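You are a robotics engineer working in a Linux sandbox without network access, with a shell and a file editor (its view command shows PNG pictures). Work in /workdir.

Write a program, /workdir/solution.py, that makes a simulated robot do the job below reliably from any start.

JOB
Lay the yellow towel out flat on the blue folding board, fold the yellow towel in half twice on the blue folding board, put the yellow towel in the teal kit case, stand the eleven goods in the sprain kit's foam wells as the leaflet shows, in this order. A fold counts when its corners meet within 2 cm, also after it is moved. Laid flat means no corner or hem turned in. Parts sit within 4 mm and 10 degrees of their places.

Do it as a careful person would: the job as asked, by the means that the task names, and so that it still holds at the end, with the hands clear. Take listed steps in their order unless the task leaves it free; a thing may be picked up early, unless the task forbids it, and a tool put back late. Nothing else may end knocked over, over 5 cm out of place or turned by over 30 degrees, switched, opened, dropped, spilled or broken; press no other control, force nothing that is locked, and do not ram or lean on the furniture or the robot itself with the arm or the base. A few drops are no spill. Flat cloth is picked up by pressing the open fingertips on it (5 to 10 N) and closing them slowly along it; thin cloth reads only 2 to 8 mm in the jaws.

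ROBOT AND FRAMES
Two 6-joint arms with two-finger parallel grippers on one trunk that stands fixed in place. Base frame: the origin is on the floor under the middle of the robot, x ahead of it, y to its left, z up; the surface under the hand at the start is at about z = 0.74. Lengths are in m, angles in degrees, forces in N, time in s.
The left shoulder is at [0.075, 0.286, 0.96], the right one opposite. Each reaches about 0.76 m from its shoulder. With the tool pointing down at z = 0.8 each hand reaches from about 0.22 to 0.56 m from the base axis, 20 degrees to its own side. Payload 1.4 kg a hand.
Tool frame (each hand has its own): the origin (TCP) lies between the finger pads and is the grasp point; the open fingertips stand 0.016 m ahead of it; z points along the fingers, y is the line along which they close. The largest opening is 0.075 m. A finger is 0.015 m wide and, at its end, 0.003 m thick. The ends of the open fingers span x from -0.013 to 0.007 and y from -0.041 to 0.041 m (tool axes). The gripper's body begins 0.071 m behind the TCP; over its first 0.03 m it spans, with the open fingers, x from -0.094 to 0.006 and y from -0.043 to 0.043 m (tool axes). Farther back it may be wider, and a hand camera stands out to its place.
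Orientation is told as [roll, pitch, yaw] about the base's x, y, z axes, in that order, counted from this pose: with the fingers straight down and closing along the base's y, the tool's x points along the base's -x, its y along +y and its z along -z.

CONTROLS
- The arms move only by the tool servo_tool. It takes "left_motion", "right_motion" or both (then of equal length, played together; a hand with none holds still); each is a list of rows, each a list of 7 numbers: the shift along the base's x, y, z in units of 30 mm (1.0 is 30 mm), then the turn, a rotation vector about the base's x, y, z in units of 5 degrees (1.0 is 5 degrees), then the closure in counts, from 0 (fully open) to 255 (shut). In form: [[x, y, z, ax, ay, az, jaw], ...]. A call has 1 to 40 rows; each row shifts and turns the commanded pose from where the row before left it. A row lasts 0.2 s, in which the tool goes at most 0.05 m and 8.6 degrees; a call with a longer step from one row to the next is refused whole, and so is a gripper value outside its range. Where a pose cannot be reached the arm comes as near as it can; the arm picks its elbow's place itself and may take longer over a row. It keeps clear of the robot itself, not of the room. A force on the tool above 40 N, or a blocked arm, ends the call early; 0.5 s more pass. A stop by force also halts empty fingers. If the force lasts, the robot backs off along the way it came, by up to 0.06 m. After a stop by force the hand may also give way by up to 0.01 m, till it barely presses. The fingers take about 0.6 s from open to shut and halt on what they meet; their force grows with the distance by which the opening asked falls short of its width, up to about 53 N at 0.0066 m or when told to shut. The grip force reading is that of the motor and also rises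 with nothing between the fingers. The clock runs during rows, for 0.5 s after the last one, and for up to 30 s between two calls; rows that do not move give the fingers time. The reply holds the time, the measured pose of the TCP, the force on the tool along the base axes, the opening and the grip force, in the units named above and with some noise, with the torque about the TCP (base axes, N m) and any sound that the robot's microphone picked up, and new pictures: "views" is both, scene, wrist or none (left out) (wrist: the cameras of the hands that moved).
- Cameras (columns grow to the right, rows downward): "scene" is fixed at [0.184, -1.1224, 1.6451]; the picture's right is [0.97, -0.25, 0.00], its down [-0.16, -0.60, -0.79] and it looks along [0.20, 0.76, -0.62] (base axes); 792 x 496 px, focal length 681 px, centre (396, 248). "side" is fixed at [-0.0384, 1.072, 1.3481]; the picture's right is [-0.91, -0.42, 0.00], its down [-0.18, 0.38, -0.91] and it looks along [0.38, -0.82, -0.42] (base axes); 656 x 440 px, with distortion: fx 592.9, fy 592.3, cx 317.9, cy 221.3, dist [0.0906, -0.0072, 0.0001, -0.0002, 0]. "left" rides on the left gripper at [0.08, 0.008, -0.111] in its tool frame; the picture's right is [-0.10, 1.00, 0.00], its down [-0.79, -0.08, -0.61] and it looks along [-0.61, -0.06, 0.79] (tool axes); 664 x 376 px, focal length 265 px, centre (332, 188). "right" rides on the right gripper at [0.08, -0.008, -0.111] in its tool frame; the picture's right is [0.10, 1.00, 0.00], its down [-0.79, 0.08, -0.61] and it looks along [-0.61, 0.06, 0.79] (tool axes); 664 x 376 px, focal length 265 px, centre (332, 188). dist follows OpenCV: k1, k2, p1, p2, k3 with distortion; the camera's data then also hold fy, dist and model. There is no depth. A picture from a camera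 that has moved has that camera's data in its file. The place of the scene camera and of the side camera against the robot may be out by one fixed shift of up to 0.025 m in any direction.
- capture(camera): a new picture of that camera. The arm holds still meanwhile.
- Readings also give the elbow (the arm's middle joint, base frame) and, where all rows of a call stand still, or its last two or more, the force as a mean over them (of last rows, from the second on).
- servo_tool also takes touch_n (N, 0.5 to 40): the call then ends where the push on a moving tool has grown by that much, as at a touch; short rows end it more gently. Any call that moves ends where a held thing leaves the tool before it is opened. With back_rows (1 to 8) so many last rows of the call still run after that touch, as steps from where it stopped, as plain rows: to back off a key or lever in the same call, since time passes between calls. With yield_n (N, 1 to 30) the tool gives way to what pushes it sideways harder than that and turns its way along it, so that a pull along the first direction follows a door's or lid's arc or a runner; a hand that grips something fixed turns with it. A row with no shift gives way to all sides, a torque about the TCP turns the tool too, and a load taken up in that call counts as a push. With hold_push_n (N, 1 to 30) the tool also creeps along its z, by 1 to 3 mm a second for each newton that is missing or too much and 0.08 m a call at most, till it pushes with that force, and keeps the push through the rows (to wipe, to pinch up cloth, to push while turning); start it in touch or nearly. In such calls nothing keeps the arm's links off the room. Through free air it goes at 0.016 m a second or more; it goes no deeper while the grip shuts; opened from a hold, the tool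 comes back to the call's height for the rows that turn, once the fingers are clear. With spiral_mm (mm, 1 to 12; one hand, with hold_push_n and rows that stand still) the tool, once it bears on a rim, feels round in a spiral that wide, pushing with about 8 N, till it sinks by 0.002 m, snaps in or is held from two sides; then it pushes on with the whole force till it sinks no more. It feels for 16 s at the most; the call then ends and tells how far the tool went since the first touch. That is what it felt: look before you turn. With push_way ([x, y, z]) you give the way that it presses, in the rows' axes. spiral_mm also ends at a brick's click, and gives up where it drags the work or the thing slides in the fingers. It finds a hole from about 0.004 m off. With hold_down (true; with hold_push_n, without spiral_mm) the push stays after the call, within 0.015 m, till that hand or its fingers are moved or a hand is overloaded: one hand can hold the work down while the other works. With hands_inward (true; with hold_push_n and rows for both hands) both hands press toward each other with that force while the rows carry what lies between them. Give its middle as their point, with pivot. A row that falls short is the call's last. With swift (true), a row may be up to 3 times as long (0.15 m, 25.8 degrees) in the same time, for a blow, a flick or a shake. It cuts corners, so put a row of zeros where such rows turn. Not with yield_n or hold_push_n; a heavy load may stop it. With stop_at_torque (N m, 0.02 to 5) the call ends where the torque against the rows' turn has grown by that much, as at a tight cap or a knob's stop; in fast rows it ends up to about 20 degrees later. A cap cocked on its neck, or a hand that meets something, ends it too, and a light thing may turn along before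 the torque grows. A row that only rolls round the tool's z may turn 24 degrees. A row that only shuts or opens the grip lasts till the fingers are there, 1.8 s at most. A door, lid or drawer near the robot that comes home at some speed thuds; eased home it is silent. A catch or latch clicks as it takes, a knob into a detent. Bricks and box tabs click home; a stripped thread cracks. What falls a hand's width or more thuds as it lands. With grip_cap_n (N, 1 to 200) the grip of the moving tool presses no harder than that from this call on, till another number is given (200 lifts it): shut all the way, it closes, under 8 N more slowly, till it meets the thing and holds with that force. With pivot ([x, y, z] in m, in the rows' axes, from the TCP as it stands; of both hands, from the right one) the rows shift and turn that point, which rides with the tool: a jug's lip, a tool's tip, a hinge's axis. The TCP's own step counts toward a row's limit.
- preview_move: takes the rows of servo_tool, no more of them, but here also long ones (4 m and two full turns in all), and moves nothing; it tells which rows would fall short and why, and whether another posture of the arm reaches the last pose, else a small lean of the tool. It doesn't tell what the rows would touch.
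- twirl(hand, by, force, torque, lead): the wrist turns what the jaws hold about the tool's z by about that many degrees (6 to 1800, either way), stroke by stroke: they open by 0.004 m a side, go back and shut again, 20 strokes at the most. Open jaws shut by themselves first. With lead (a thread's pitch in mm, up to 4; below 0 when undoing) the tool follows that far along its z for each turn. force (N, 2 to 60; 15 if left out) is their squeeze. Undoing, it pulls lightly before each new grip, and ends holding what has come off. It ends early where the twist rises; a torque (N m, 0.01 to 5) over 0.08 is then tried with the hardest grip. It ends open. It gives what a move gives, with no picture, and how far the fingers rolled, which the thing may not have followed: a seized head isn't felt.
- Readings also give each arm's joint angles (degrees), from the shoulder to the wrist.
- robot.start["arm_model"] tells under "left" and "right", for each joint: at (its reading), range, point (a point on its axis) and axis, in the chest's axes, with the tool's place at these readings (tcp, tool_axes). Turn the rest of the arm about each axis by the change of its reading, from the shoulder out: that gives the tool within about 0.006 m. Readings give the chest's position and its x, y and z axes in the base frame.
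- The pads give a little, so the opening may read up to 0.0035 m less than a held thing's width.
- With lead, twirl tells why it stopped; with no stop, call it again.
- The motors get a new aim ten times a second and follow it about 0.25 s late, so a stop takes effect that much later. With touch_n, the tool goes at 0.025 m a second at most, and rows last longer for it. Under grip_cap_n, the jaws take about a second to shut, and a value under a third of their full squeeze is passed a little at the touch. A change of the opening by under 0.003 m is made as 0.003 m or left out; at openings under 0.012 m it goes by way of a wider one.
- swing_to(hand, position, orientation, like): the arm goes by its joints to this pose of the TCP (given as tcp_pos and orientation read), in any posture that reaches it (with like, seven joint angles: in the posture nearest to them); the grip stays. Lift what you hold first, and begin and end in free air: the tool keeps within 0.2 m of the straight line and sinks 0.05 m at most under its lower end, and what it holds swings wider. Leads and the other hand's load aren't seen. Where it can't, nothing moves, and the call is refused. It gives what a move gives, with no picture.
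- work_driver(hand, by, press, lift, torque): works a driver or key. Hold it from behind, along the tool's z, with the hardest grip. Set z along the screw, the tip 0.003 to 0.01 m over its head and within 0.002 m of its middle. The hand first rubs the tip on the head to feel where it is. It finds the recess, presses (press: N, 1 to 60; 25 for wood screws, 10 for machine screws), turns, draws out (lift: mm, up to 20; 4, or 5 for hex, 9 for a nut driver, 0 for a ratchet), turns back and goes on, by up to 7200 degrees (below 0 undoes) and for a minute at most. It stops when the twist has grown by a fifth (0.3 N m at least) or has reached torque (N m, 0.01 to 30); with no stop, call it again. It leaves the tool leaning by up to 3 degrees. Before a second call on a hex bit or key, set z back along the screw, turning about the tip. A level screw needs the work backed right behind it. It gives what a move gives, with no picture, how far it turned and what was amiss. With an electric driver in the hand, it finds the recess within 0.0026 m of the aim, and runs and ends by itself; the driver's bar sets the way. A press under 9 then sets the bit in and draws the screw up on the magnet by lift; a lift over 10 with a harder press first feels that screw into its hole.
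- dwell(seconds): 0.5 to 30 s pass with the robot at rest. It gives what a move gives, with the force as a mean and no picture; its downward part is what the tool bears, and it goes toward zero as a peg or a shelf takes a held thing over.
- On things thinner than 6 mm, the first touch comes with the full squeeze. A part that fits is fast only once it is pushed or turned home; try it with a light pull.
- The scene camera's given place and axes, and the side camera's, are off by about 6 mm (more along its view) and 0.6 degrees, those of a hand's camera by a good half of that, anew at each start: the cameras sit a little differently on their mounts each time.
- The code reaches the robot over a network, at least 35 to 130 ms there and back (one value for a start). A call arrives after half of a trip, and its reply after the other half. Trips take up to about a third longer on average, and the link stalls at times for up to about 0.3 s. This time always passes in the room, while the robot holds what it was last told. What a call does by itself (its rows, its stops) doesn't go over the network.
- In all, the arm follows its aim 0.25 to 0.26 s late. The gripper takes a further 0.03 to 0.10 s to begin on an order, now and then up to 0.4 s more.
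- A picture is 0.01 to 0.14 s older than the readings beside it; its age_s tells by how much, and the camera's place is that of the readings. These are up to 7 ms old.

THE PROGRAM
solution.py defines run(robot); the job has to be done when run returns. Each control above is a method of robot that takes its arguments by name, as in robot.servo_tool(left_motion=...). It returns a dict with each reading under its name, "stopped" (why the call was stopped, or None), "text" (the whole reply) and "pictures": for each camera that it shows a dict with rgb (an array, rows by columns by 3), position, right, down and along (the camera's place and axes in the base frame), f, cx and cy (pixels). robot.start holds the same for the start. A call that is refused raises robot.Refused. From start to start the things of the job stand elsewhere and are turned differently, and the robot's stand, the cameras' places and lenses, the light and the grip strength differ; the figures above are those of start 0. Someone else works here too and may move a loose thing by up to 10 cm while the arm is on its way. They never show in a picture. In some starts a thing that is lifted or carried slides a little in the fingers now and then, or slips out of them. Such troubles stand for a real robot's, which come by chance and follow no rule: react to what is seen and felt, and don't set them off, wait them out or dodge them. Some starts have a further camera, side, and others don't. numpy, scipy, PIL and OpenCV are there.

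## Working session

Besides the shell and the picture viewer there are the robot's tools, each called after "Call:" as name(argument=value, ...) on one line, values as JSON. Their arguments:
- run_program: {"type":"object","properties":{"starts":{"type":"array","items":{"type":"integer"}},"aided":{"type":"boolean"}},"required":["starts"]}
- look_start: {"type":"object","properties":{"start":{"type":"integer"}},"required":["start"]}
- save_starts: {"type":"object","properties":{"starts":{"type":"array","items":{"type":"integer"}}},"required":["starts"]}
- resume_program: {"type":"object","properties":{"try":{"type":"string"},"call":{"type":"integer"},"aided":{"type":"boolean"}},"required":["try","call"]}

Start 0 reads:
clock: 0.0
left_tcp_pos: [0.263, 0.064, 0.9657]
left_orientation: [-1.3, 0.1, -0.9]
left_force: [-0.6, 0.7, 0.0]
left_moment: [-0.01, 0.02, -0.01]
left_gripper_width: 0.075
left_finger_force: 0.1
left_joint angles: [43.3, 14.6, 0.0, 91.3, 73.2, 89.0, 42.3]
left_elbow: [0.1229, 0.2409, 1.2148]
right_tcp_pos: [0.2347, -0.4973, 0.9614]
right_orientation: [0.9, 0.7, -1.0]
right_force: [-0.2, -0.4, 0.5]
right_moment: [0.01, -0.01, -0.02]
right_gripper_width: 0.075
right_finger_force: 0.0
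right_joint angles: [-42.2, 6.2, 0.0, 102.4, 72.6, 89.8, -41.2]
right_elbow: [0.096, -0.333, 1.2219]
chest position: [-0.0001, -0.0002, 0.9601]
chest axes: [[1.0, -0.0002, 0.0], [0.0002, 1.0, 0.0], [0.0, 0.0, 1.0]]
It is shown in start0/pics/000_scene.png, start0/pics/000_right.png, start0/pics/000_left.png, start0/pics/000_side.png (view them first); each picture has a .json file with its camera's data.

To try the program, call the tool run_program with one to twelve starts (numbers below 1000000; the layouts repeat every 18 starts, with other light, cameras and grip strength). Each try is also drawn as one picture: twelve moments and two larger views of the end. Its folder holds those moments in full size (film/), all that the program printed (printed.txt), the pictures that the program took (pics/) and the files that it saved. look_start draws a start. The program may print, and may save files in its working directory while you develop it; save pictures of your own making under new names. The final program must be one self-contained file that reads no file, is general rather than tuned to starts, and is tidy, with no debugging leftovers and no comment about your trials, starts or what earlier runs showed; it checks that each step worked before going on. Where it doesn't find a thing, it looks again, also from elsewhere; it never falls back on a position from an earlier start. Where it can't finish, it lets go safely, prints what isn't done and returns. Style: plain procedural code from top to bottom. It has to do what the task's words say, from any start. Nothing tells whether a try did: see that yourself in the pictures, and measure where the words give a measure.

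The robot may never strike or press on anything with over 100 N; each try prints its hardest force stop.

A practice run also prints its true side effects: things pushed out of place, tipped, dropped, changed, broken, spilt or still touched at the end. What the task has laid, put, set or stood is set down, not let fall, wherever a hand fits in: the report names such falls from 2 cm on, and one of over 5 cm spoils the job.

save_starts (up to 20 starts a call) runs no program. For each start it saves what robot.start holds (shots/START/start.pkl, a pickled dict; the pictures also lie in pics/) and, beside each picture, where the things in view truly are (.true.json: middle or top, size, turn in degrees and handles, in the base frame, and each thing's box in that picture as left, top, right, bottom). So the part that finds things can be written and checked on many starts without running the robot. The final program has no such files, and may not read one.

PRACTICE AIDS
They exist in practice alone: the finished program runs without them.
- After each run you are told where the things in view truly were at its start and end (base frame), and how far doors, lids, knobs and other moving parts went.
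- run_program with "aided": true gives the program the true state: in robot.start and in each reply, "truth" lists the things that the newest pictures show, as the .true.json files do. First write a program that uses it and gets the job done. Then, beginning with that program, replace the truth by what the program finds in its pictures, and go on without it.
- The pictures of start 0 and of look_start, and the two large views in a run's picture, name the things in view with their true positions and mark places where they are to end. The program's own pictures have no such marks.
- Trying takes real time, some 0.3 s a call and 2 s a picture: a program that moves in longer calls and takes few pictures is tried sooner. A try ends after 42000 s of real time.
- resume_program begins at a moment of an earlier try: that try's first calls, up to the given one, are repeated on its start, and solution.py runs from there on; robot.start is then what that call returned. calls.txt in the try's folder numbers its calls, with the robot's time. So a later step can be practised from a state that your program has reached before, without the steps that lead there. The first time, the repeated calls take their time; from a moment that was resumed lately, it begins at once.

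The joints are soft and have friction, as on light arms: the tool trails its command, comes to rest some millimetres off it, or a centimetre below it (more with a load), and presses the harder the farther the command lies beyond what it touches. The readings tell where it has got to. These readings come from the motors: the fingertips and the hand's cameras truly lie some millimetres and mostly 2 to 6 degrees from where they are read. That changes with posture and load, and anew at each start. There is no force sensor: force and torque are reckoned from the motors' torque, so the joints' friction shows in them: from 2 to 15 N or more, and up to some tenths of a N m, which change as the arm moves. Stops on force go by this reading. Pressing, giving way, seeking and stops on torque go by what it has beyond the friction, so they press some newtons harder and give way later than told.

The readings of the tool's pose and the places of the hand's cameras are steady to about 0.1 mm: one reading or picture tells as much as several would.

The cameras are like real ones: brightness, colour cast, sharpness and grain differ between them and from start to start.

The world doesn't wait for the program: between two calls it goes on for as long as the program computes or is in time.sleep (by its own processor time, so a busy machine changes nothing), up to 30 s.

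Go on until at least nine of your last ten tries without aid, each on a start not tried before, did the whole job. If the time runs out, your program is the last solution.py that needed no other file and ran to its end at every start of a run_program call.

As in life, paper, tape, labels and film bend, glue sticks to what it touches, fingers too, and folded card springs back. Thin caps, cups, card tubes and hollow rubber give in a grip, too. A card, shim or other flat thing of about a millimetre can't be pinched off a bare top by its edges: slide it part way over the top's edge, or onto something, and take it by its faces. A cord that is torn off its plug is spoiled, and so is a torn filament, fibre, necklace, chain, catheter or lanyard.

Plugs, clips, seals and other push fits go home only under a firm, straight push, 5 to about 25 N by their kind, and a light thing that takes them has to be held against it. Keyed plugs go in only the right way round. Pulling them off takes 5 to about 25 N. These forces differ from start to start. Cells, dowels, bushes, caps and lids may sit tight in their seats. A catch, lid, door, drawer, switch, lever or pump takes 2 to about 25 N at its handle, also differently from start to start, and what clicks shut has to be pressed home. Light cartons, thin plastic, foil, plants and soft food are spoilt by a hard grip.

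```bash
cd /workdir; ls -laR . | head -50; cat start0/pics/*.json | head -150; nproc; free -g; python3 -V; pip list 2>/dev/null
```

```text
.:
total 16
drwxr-xr-x  4 agent agent 4096 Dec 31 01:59 .
drwxr-xr-x 22 root  root  4096 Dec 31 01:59 ..
drwxr-xr-x  2 agent agent 4096 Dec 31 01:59 pics
drwxr-xr-x  3 agent agent 4096 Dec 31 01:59 start0

./pics:
total 8
drwxr-xr-x 2 agent agent 4096 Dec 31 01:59 .
drwxr-xr-x 4 agent agent 4096 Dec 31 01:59 ..

./start0:
total 12
drwxr-xr-x 3 agent agent 4096 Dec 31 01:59 .
drwxr-xr-x 4 agent agent 4096 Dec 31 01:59 ..
drwxr-xr-x 2 agent agent 4096 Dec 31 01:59 pics

./start0/pics:
total 1852
drwxr-xr-x 2 agent agent   4096 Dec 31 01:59 .
drwxr-xr-x 3 agent agent   4096 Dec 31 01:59 ..
-rw-r--r-- 1 agent agent    198 Jan  1  1970 000_left.json
-rw-r--r-- 1 agent agent 426791 Jan  1  1970 000_left.png
-rw-r--r-- 1 agent agent    194 Jan  1  1970 000_right.json
-rw-r--r-- 1 agent agent 382544 Jan  1  1970 000_right.png
-rw-r--r-- 1 agent agent    198 Jan  1  1970 000_scene.json
-rw-r--r-- 1 agent agent 625997 Jan  1  1970 000_scene.png
-rw-r--r-- 1 agent agent    276 Jan  1  1970 000_side.json
-rw-r--r-- 1 agent agent 430011 Jan  1  1970 000_side.png
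{"position": [0.1831, 0.0761, 1.076], "right": [0.1136, 0.9932, -0.0228], "down": [0.7871, -0.0759, 0.612], "along": [0.6062, -0.0875, -0.7905], "f": 265.3, "cx": 332.0, "cy": 188.0, "age_s": 0.029}{"position": [0.1565, -0.5049, 1.0733], "right": [-0.0801, 0.9967, 0.0169], "down": [0.796, 0.0536, 0.6029], "along": [0.6, 0.0617, -0.7976], "f": 265.3, "cx": 332.0, "cy": 188.0, "age_s": 0.05}{"position": [0.184, -1.1224, 1.6451], "right": [0.9675, -0.2527, 0.0], "down": [-0.1556, -0.5955, -0.7881], "along": [0.1992, 0.7625, -0.6155], "f": 681.4, "cx": 396.0, "cy": 248.0, "age_s": 0.023}{"position": [-0.0384, 1.072, 1.3481], "right": [-0.9088, -0.4172, 0.0], "down": [-0.1765, 0.3844, -0.9061], "along": [0.378, -0.8235, -0.423], "f": 592.9, "cx": 317.9, "cy": 221.3, "fy": 592.3, "dist": [0.0906, -0.0072, 0.0001, -0.0002, 0], "model": "radial", "age_s": 0.046}2
               total        used        free      shared  buff/cache   available
Mem:               3           0           3           0           0           3
Swap:              0           0           0
Python 3.13.15
```

View /workdir/start0/pics/000_scene.png

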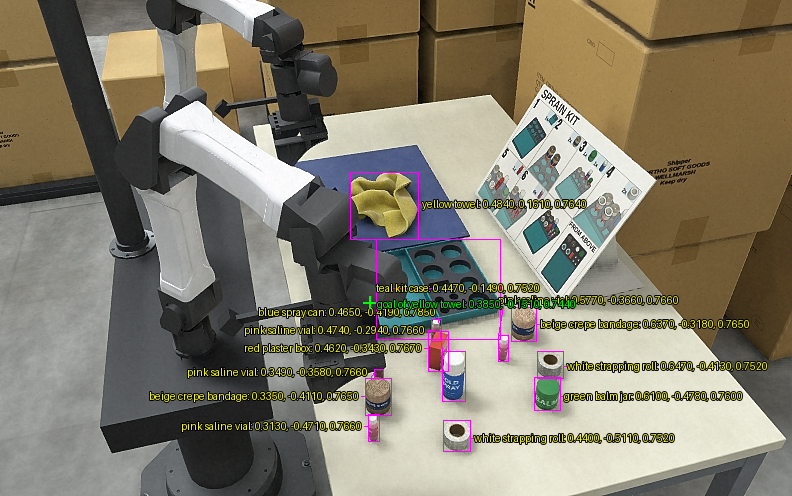

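View /workdir/start0/pics/000_right.png

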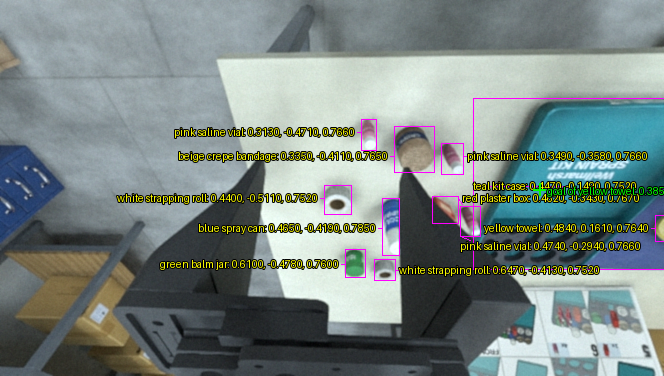

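View /workdir/start0/pics/000_left.png

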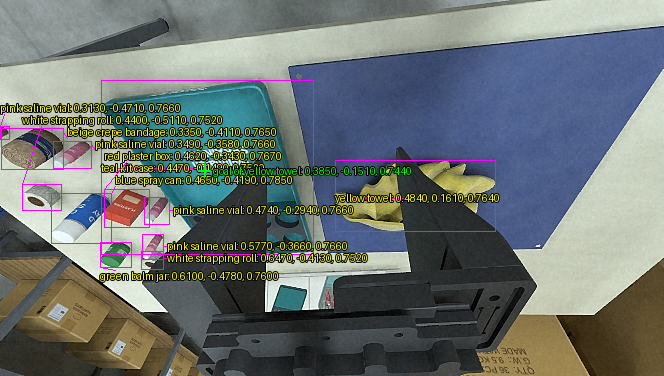

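View /workdir/start0/pics/000_side.png

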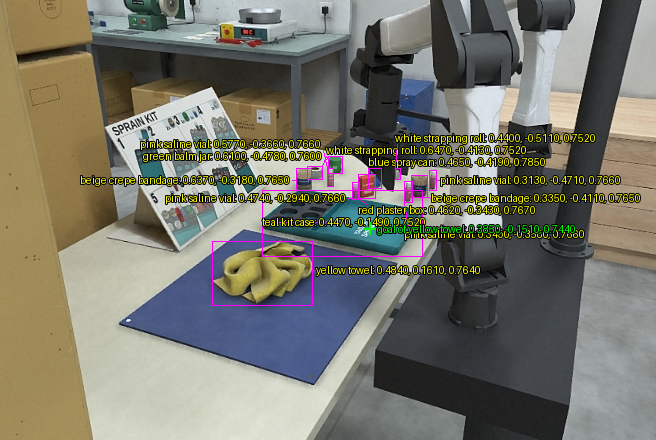

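Call:
save_starts(starts=[0,1,2,3,4,5,6,7,8,9,10,11,12,13,14,15,16,17])

```text
shots/0: start.pkl, pics/000_scene.true.json, pics/000_right.true.json, pics/000_left.true.json, pics/000_side.true.json
shots/1: start.pkl, pics/000_scene.true.json, pics/000_right.true.json, pics/000_left.true.json, pics/000_side.true.json
shots/2: start.pkl, pics/000_scene.true.json, pics/000_right.true.json, pics/000_left.true.json, pics/000_side.true.json
shots/3: start.pkl, pics/000_scene.true.json, pics/000_right.true.json, pics/000_left.true.json, pics/000_side.true.json
shots/4: start.pkl, pics/000_scene.true.json, pics/000_right.true.json, pics/000_left.true.json, pics/000_side.true.json
shots/5: start.pkl, pics/000_scene.true.json, pics/000_right.true.json, pics/000_left.true.json, pics/000_side.true.json
shots/6: start.pkl, pics/000_scene.true.json, pics/000_right.true.json, pics/000_left.true.json, pics/000_side.true.json
shots/7: start.pkl, pics/000_scene.true.json, pics/000_right.true.json, pics/000_left.true.json, pics/000_side.true.json
shots/8: start.pkl, pics/000_scene.true.json, pics/000_right.true.json, pics/000_left.true.json, pics/000_side.true.json
shots/9: start.pkl, pics/000_scene.true.json, pics/000_right.true.json, pics/000_left.true.json, pics/000_side.true.json
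shots/10: start.pkl, pics/000_scene.true.json, pics/000_right.true.json, pics/000_left.true.json, pics/000_side.true.json
shots/11: start.pkl, pics/000_scene.true.json, pics/000_right.true.json, pics/000_left.true.json, pics/000_side.true.json
shots/12: start.pkl, pics/000_scene.true.json, pics/000_right.true.json, pics/000_left.true.json, pics/000_side.true.json
shots/13: start.pkl, pics/000_scene.true.json, pics/000_right.true.json, pics/000_left.true.json, pics/000_side.true.json
shots/14: start.pkl, pics/000_scene.true.json, pics/000_right.true.json, pics/000_left.true.json, pics/000_side.true.json
shots/15: start.pkl, pics/000_scene.true.json, pics/000_right.true.json, pics/000_left.true.json, pics/000_side.true.json
shots/16: start.pkl, pics/000_scene.true.json, pics/000_right.true.json, pics/000_left.true.json, pics/000_side.true.json
shots/17: start.pkl, pics/000_scene.true.json, pics/000_right.true.json, pics/000_left.true.json, pics/000_side.true.json
```

```bash
cd /workdir; ls -R shots | head -40; python3 -c "
import numpy, scipy, cv2, PIL; print(numpy.__version__, scipy.__version__, cv2.__version__, PIL.__version__)"; python3 -c "
import pkgutil; print([m.name for m in pkgutil.iter_modules() if 'site-packages' in str(m.module_finder)])"; which gcc g++ cc
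```

```text
shots:
0
1
10
11
12
13
14
15
16
17
2
3
4
5
6
7
8
9

shots/0:
pics
start.pkl

shots/0/pics:
000_left.json
000_left.png
000_left.true.json
000_right.json
000_right.png
000_right.true.json
000_scene.json
000_scene.png
000_scene.true.json
000_side.json
000_side.png
000_side.true.json

shots/1:
pics
2.3.5 1.16.1 4.12.0 12.3.0
['OpenGL', 'PIL', 'absl', 'etils', 'fsspec', 'glfw', 'importlib_resources', 'mujoco', 'numpy', 'scipy', 'typing_extensions', 'zipp']which: no gcc in (/usr/local/sbin:/usr/local/bin:/usr/sbin:/usr/bin:/sbin:/bin)
which: no g++ in (/usr/local/sbin:/usr/local/bin:/usr/sbin:/usr/bin:/sbin:/bin)
which: no cc in (/usr/local/sbin:/usr/local/bin:/usr/sbin:/usr/bin:/sbin:/bin)
```

```bash
cd /workdir; cat shots/0/pics/000_scene.true.json; echo; python3 -c "
import pickle
s=pickle.load(open('shots/0/start.pkl','rb'))
for k,v in s.items():
    if k=='pictures':
        for c,p in v.items(): print(c,{a:(b if a!='rgb' else b.shape) for a,b in p.items()})
    else: print(k,':',v)
"
```

```text
{"time_s": 0.0, "things": [{"name": "yellow towel", "centre": [0.484, 0.161, 0.764], "corners": [[0.57, 0.229, 0.75], [0.454, 0.264, 0.762], [0.468, 0.025, 0.749], [0.509, 0.034, 0.759]], "top_z": 0.798, "own_corners": [[0.491, 0.249, 0.749], [0.431, 0.143, 0.748], [0.468, 0.025, 0.749], [0.57, 0.229, 0.75]], "lies_open": 0.35, "box": [350, 172, 418, 239]}, {"name": "blue folding board", "top": [0.455, 0.2, 0.746], "size": [0.416, 0.376], "yaw": -90.0}, {"name": "teal kit case", "top": [0.385, -0.151, 0.744], "size": [0.212, 0.204], "yaw": -89.0}, {"name": "teal kit case", "centre": [0.447, -0.149, 0.752], "size": [0.222, 0.338, 0.024], "yaw": -89.0, "tilt": 0, "foot_top_z": [0.74, 0.764], "box": [376, 239, 500, 339]}, {"name": "beige crepe bandage", "centre": [0.335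, -0.411, 0.765], "size": [0.042, 0.042, 0.05], "yaw": -124.0, "tilt": 0, "foot_top_z": [0.74, 0.79], "box": [365, 378, 391, 415]}, {"name": "beige crepe bandage", "centre": [0.637, -0.318, 0.765], "size": [0.042, 0.042, 0.05], "yaw": -33.0, "tilt": 0, "foot_top_z": [0.74, 0.79], "box": [511, 307, 536, 341]}, {"name": "blue spray can", "centre": [0.465, -0.419, 0.785], "size": [0.035, 0.035, 0.09], "yaw": 43.0, "tilt": 0, "foot_top_z": [0.74, 0.83], "box": [442, 351, 465, 401]}, {"name": "green balm jar", "centre": [0.61, -0.478, 0.76], "size": [0.039, 0.039, 0.041], "yaw": 62.0, "tilt": 0, "foot_top_z": [0.74, 0.781], "box": [534, 377, 560, 410]}, {"name": "white strapping roll", "centre": [0.647, -0.413, 0.752], "size": [0.042, 0.042, 0.025], "yaw": 93.0, "tilt": 0, "foot_top_z": [0.74, 0.765], "box": [537, 351, 563, 378]}, {"name": "white strapping roll", "centre": [0.44, -0.511, 0.752], "size": [0.042, 0.042, 0.025], "yaw": 53.0, "tilt": 0, "foot_top_z": [0.74, 0.765], "box": [443, 420, 470, 451]}, {"name": "red plaster box", "centre": [0.462, -0.343, 0.767], "size": [0.022, 0.04, 0.055], "yaw": -37.0, "tilt": 0, "foot_top_z": [0.74, 0.795], "box": [428, 331, 448, 371]}, {"name": "pink saline vial", "centre": [0.474, -0.294, 0.766], "size": [0.016, 0.016, 0.052], "yaw": -7.0, "tilt": 0, "foot_top_z": [0.74, 0.792], "box": [431, 319, 441, 341]}, {"name": "pink saline vial", "centre": [0.349, -0.358, 0.766], "size": [0.016, 0.016, 0.052], "yaw": -178.0, "tilt": 0, "foot_top_z": [0.74, 0.792], "box": [374, 369, 383, 378]}, {"name": "pink saline vial", "centre": [0.577, -0.366, 0.766], "size": [0.016, 0.016, 0.052], "yaw": 151.0, "tilt": 0, "foot_top_z": [0.74, 0.792], "box": [498, 335, 508, 361]}, {"name": "pink saline vial", "centre": [0.313, -0.471, 0.766], "size": [0.016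, 0.016, 0.052], "yaw": 5.0, "tilt": 0, "foot_top_z": [0.74, 0.792], "box": [368, 414, 379, 441]}]}
stopped : None
text : clock: 0.0
left_tcp_pos: [0.263, 0.064, 0.9657]
left_orientation: [-1.3, 0.1, -0.9]
left_force: [-0.6, 0.7, 0.0]
left_moment: [-0.01, 0.02, -0.01]
left_gripper_width: 0.075
left_finger_force: 0.1
left_joint angles: [43.3, 14.6, 0.0, 91.3, 73.2, 89.0, 42.3]
left_elbow: [0.1229, 0.2409, 1.2148]
right_tcp_pos: [0.2347, -0.4973, 0.9614]
right_orientation: [0.9, 0.7, -1.0]
right_force: [-0.2, -0.4, 0.5]
right_moment: [0.01, -0.01, -0.02]
right_gripper_width: 0.075
right_finger_force: 0.0
right_joint angles: [-42.2, 6.2, 0.0, 102.4, 72.6, 89.8, -41.2]
right_elbow: [0.096, -0.333, 1.2219]
chest position: [-0.0001, -0.0002, 0.9601]
chest axes: [[1.0, -0.0002, 0.0], [0.0002, 1.0, 0.0], [0.0, 0.0, 1.0]]
clock : 0.0
left_tcp_pos : [0.263, 0.064, 0.9657]
left_orientation : [-1.3, 0.1, -0.9]
left_force : [-0.6, 0.7, 0.0]
left_moment : [-0.01, 0.02, -0.01]
left_gripper_width : 0.075
left_finger_force : 0.1
left_joint angles : [43.3, 14.6, 0.0, 91.3, 73.2, 89.0, 42.3]
left_elbow : [0.1229, 0.2409, 1.2148]
right_tcp_pos : [0.2347, -0.4973, 0.9614]
right_orientation : [0.9, 0.7, -1.0]
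right_force : [-0.2, -0.4, 0.5]
right_moment : [0.01, -0.01, -0.02]
right_gripper_width : 0.075
right_finger_force : 0.0
right_joint angles : [-42.2, 6.2, 0.0, 102.4, 72.6, 89.8, -41.2]
right_elbow : [0.096, -0.333, 1.2219]
chest position : [-0.0001, -0.0002, 0.9601]
chest axes : [[1.0, -0.0002, 0.0], [0.0002, 1.0, 0.0], [0.0, 0.0, 1.0]]
scene {'position': array([ 0.184 , -1.1224,  1.6451]), 'right': array([ 0.9675, -0.2527,  0.    ]), 'down': array([-0.1556, -0.5955, -0.7881]), 'along': array([ 0.1992,  0.7625, -0.6155]), 'f': 681.4, 'cx': 396.0, 'cy': 248.0, 'age_s': 0.023, 'rgb': (496, 792, 3)}
right {'position': array([ 0.1565, -0.5049,  1.0733]), 'right': array([-0.0801,  0.9967,  0.0169]), 'down': array([0.796 , 0.0536, 0.6029]), 'along': array([ 0.6   ,  0.0617, -0.7976]), 'f': 265.3, 'cx': 332.0, 'cy': 188.0, 'age_s': 0.05, 'rgb': (376, 664, 3)}
left {'position': array([0.1831, 0.0761, 1.076 ]), 'right': array([ 0.1136,  0.9932, -0.0228]), 'down': array([ 0.7871, -0.0759,  0.612 ]), 'along': array([ 0.6062, -0.0875, -0.7905]), 'f': 265.3, 'cx': 332.0, 'cy': 188.0, 'age_s': 0.029, 'rgb': (376, 664, 3)}
side {'position': array([-0.0384,  1.072 ,  1.3481]), 'right': array([-0.9088, -0.4172,  0.    ]), 'down': array([-0.1765,  0.3844, -0.9061]), 'along': array([ 0.378 , -0.8235, -0.423 ]), 'f': 592.9, 'cx': 317.9, 'cy': 221.3, 'fy': 592.3, 'dist': array([ 0.0906, -0.0072,  0.0001, -0.0002,  0.    ]), 'model': 'radial', 'age_s': 0.046, 'rgb': (440, 656, 3)}
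arm_model : {'left': {'at': [43.26, 14.63, 0.0, 91.32, 73.24, 88.96, 42.33], 'range': [[-148.0, 173.0], [-88.0, 118.0], [0.0, 0.0], [2.0, 175.0], [-88.0, 88.0], [2.0, 178.0], [-118.0, 118.0]], 'point': [[0.06, 0.3, -0.0409], [0.0745, 0.2863, 0.0], [0.0745, 0.2863, 0.0], [0.1231, 0.2406, 0.2554], [0.3067, 0.0678, 0.2458], [0.3362, 0.0401, 0.1724], [0.3074, 0.0663, 0.1365]], 'axis': [[0.0, 0.0, -1.0], [0.6853, 0.7282, 0.0], [0.0, 0.0, 0.0], [0.6853, 0.7282, 0.0], [0.6853, 0.7282, 0.0], [0.7282, -0.6853, 0.0141], [0.0021, 0.0228, 0.9997]], 'slides': [False, False, False, False, False, False, False], 'tcp': [0.2631, 0.0641, 0.0056], 'tool_axes': [[-0.9999, 0.0164, 0.0018], [0.0163, 0.9996, -0.0229], [-0.0021, -0.0228, -0.9997]]}, 'right': {'at': [-42.24, 6.2, 0.0, 102.36, 72.55, 89.81, -41.25], 'range': [[-148.0, 173.0], [-88.0, 118.0], [0.0, 0.0], [2.0, 175.0], [-88.0, 88.0], [2.0, 178.0], [-118.0, 118.0]], 'point': [[0.06, -0.3, -0.0409], [0.0748, -0.3134, 0.0], [0.0748, -0.3134, 0.0], [0.0959, -0.3326, 0.2625], [0.282, -0.5016, 0.2414], [0.3102, -0.5272, 0.1666], [0.2805, -0.5001, 0.1321]], 'axis': [[0.0, 0.0, 1.0], [0.6723, 0.7403, 0.0], [0.0, 0.0, 0.0], [0.6723, 0.7403, 0.0], [0.6723, 0.7403, 0.0], [-0.7402, 0.6721, 0.0194], [-0.0121, 0.0156, -0.9998]], 'slides': [False, False, False, False, False, False, False], 'tcp': [0.2349, -0.4973, 0.0016], 'tool_axes': [[-0.9998, 0.0173, 0.0124], [0.0175, 0.9997, 0.0154], [-0.0121, 0.0156, -0.9998]]}}
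```

```bash
cd /workdir; mkdir -p tmp; python3 -c "
from PIL import Image
import os
for g in range(3):
    W=Image.new('RGB',(792*2,496*3))
    for i in range(6):
        W.paste(Image.open(f'shots/{g*6+i}/pics/000_scene.png'),((i%2)*792,(i//2)*496))
    W.save(f'tmp/sc{g}.png')
"
```

```text
(no output)
```

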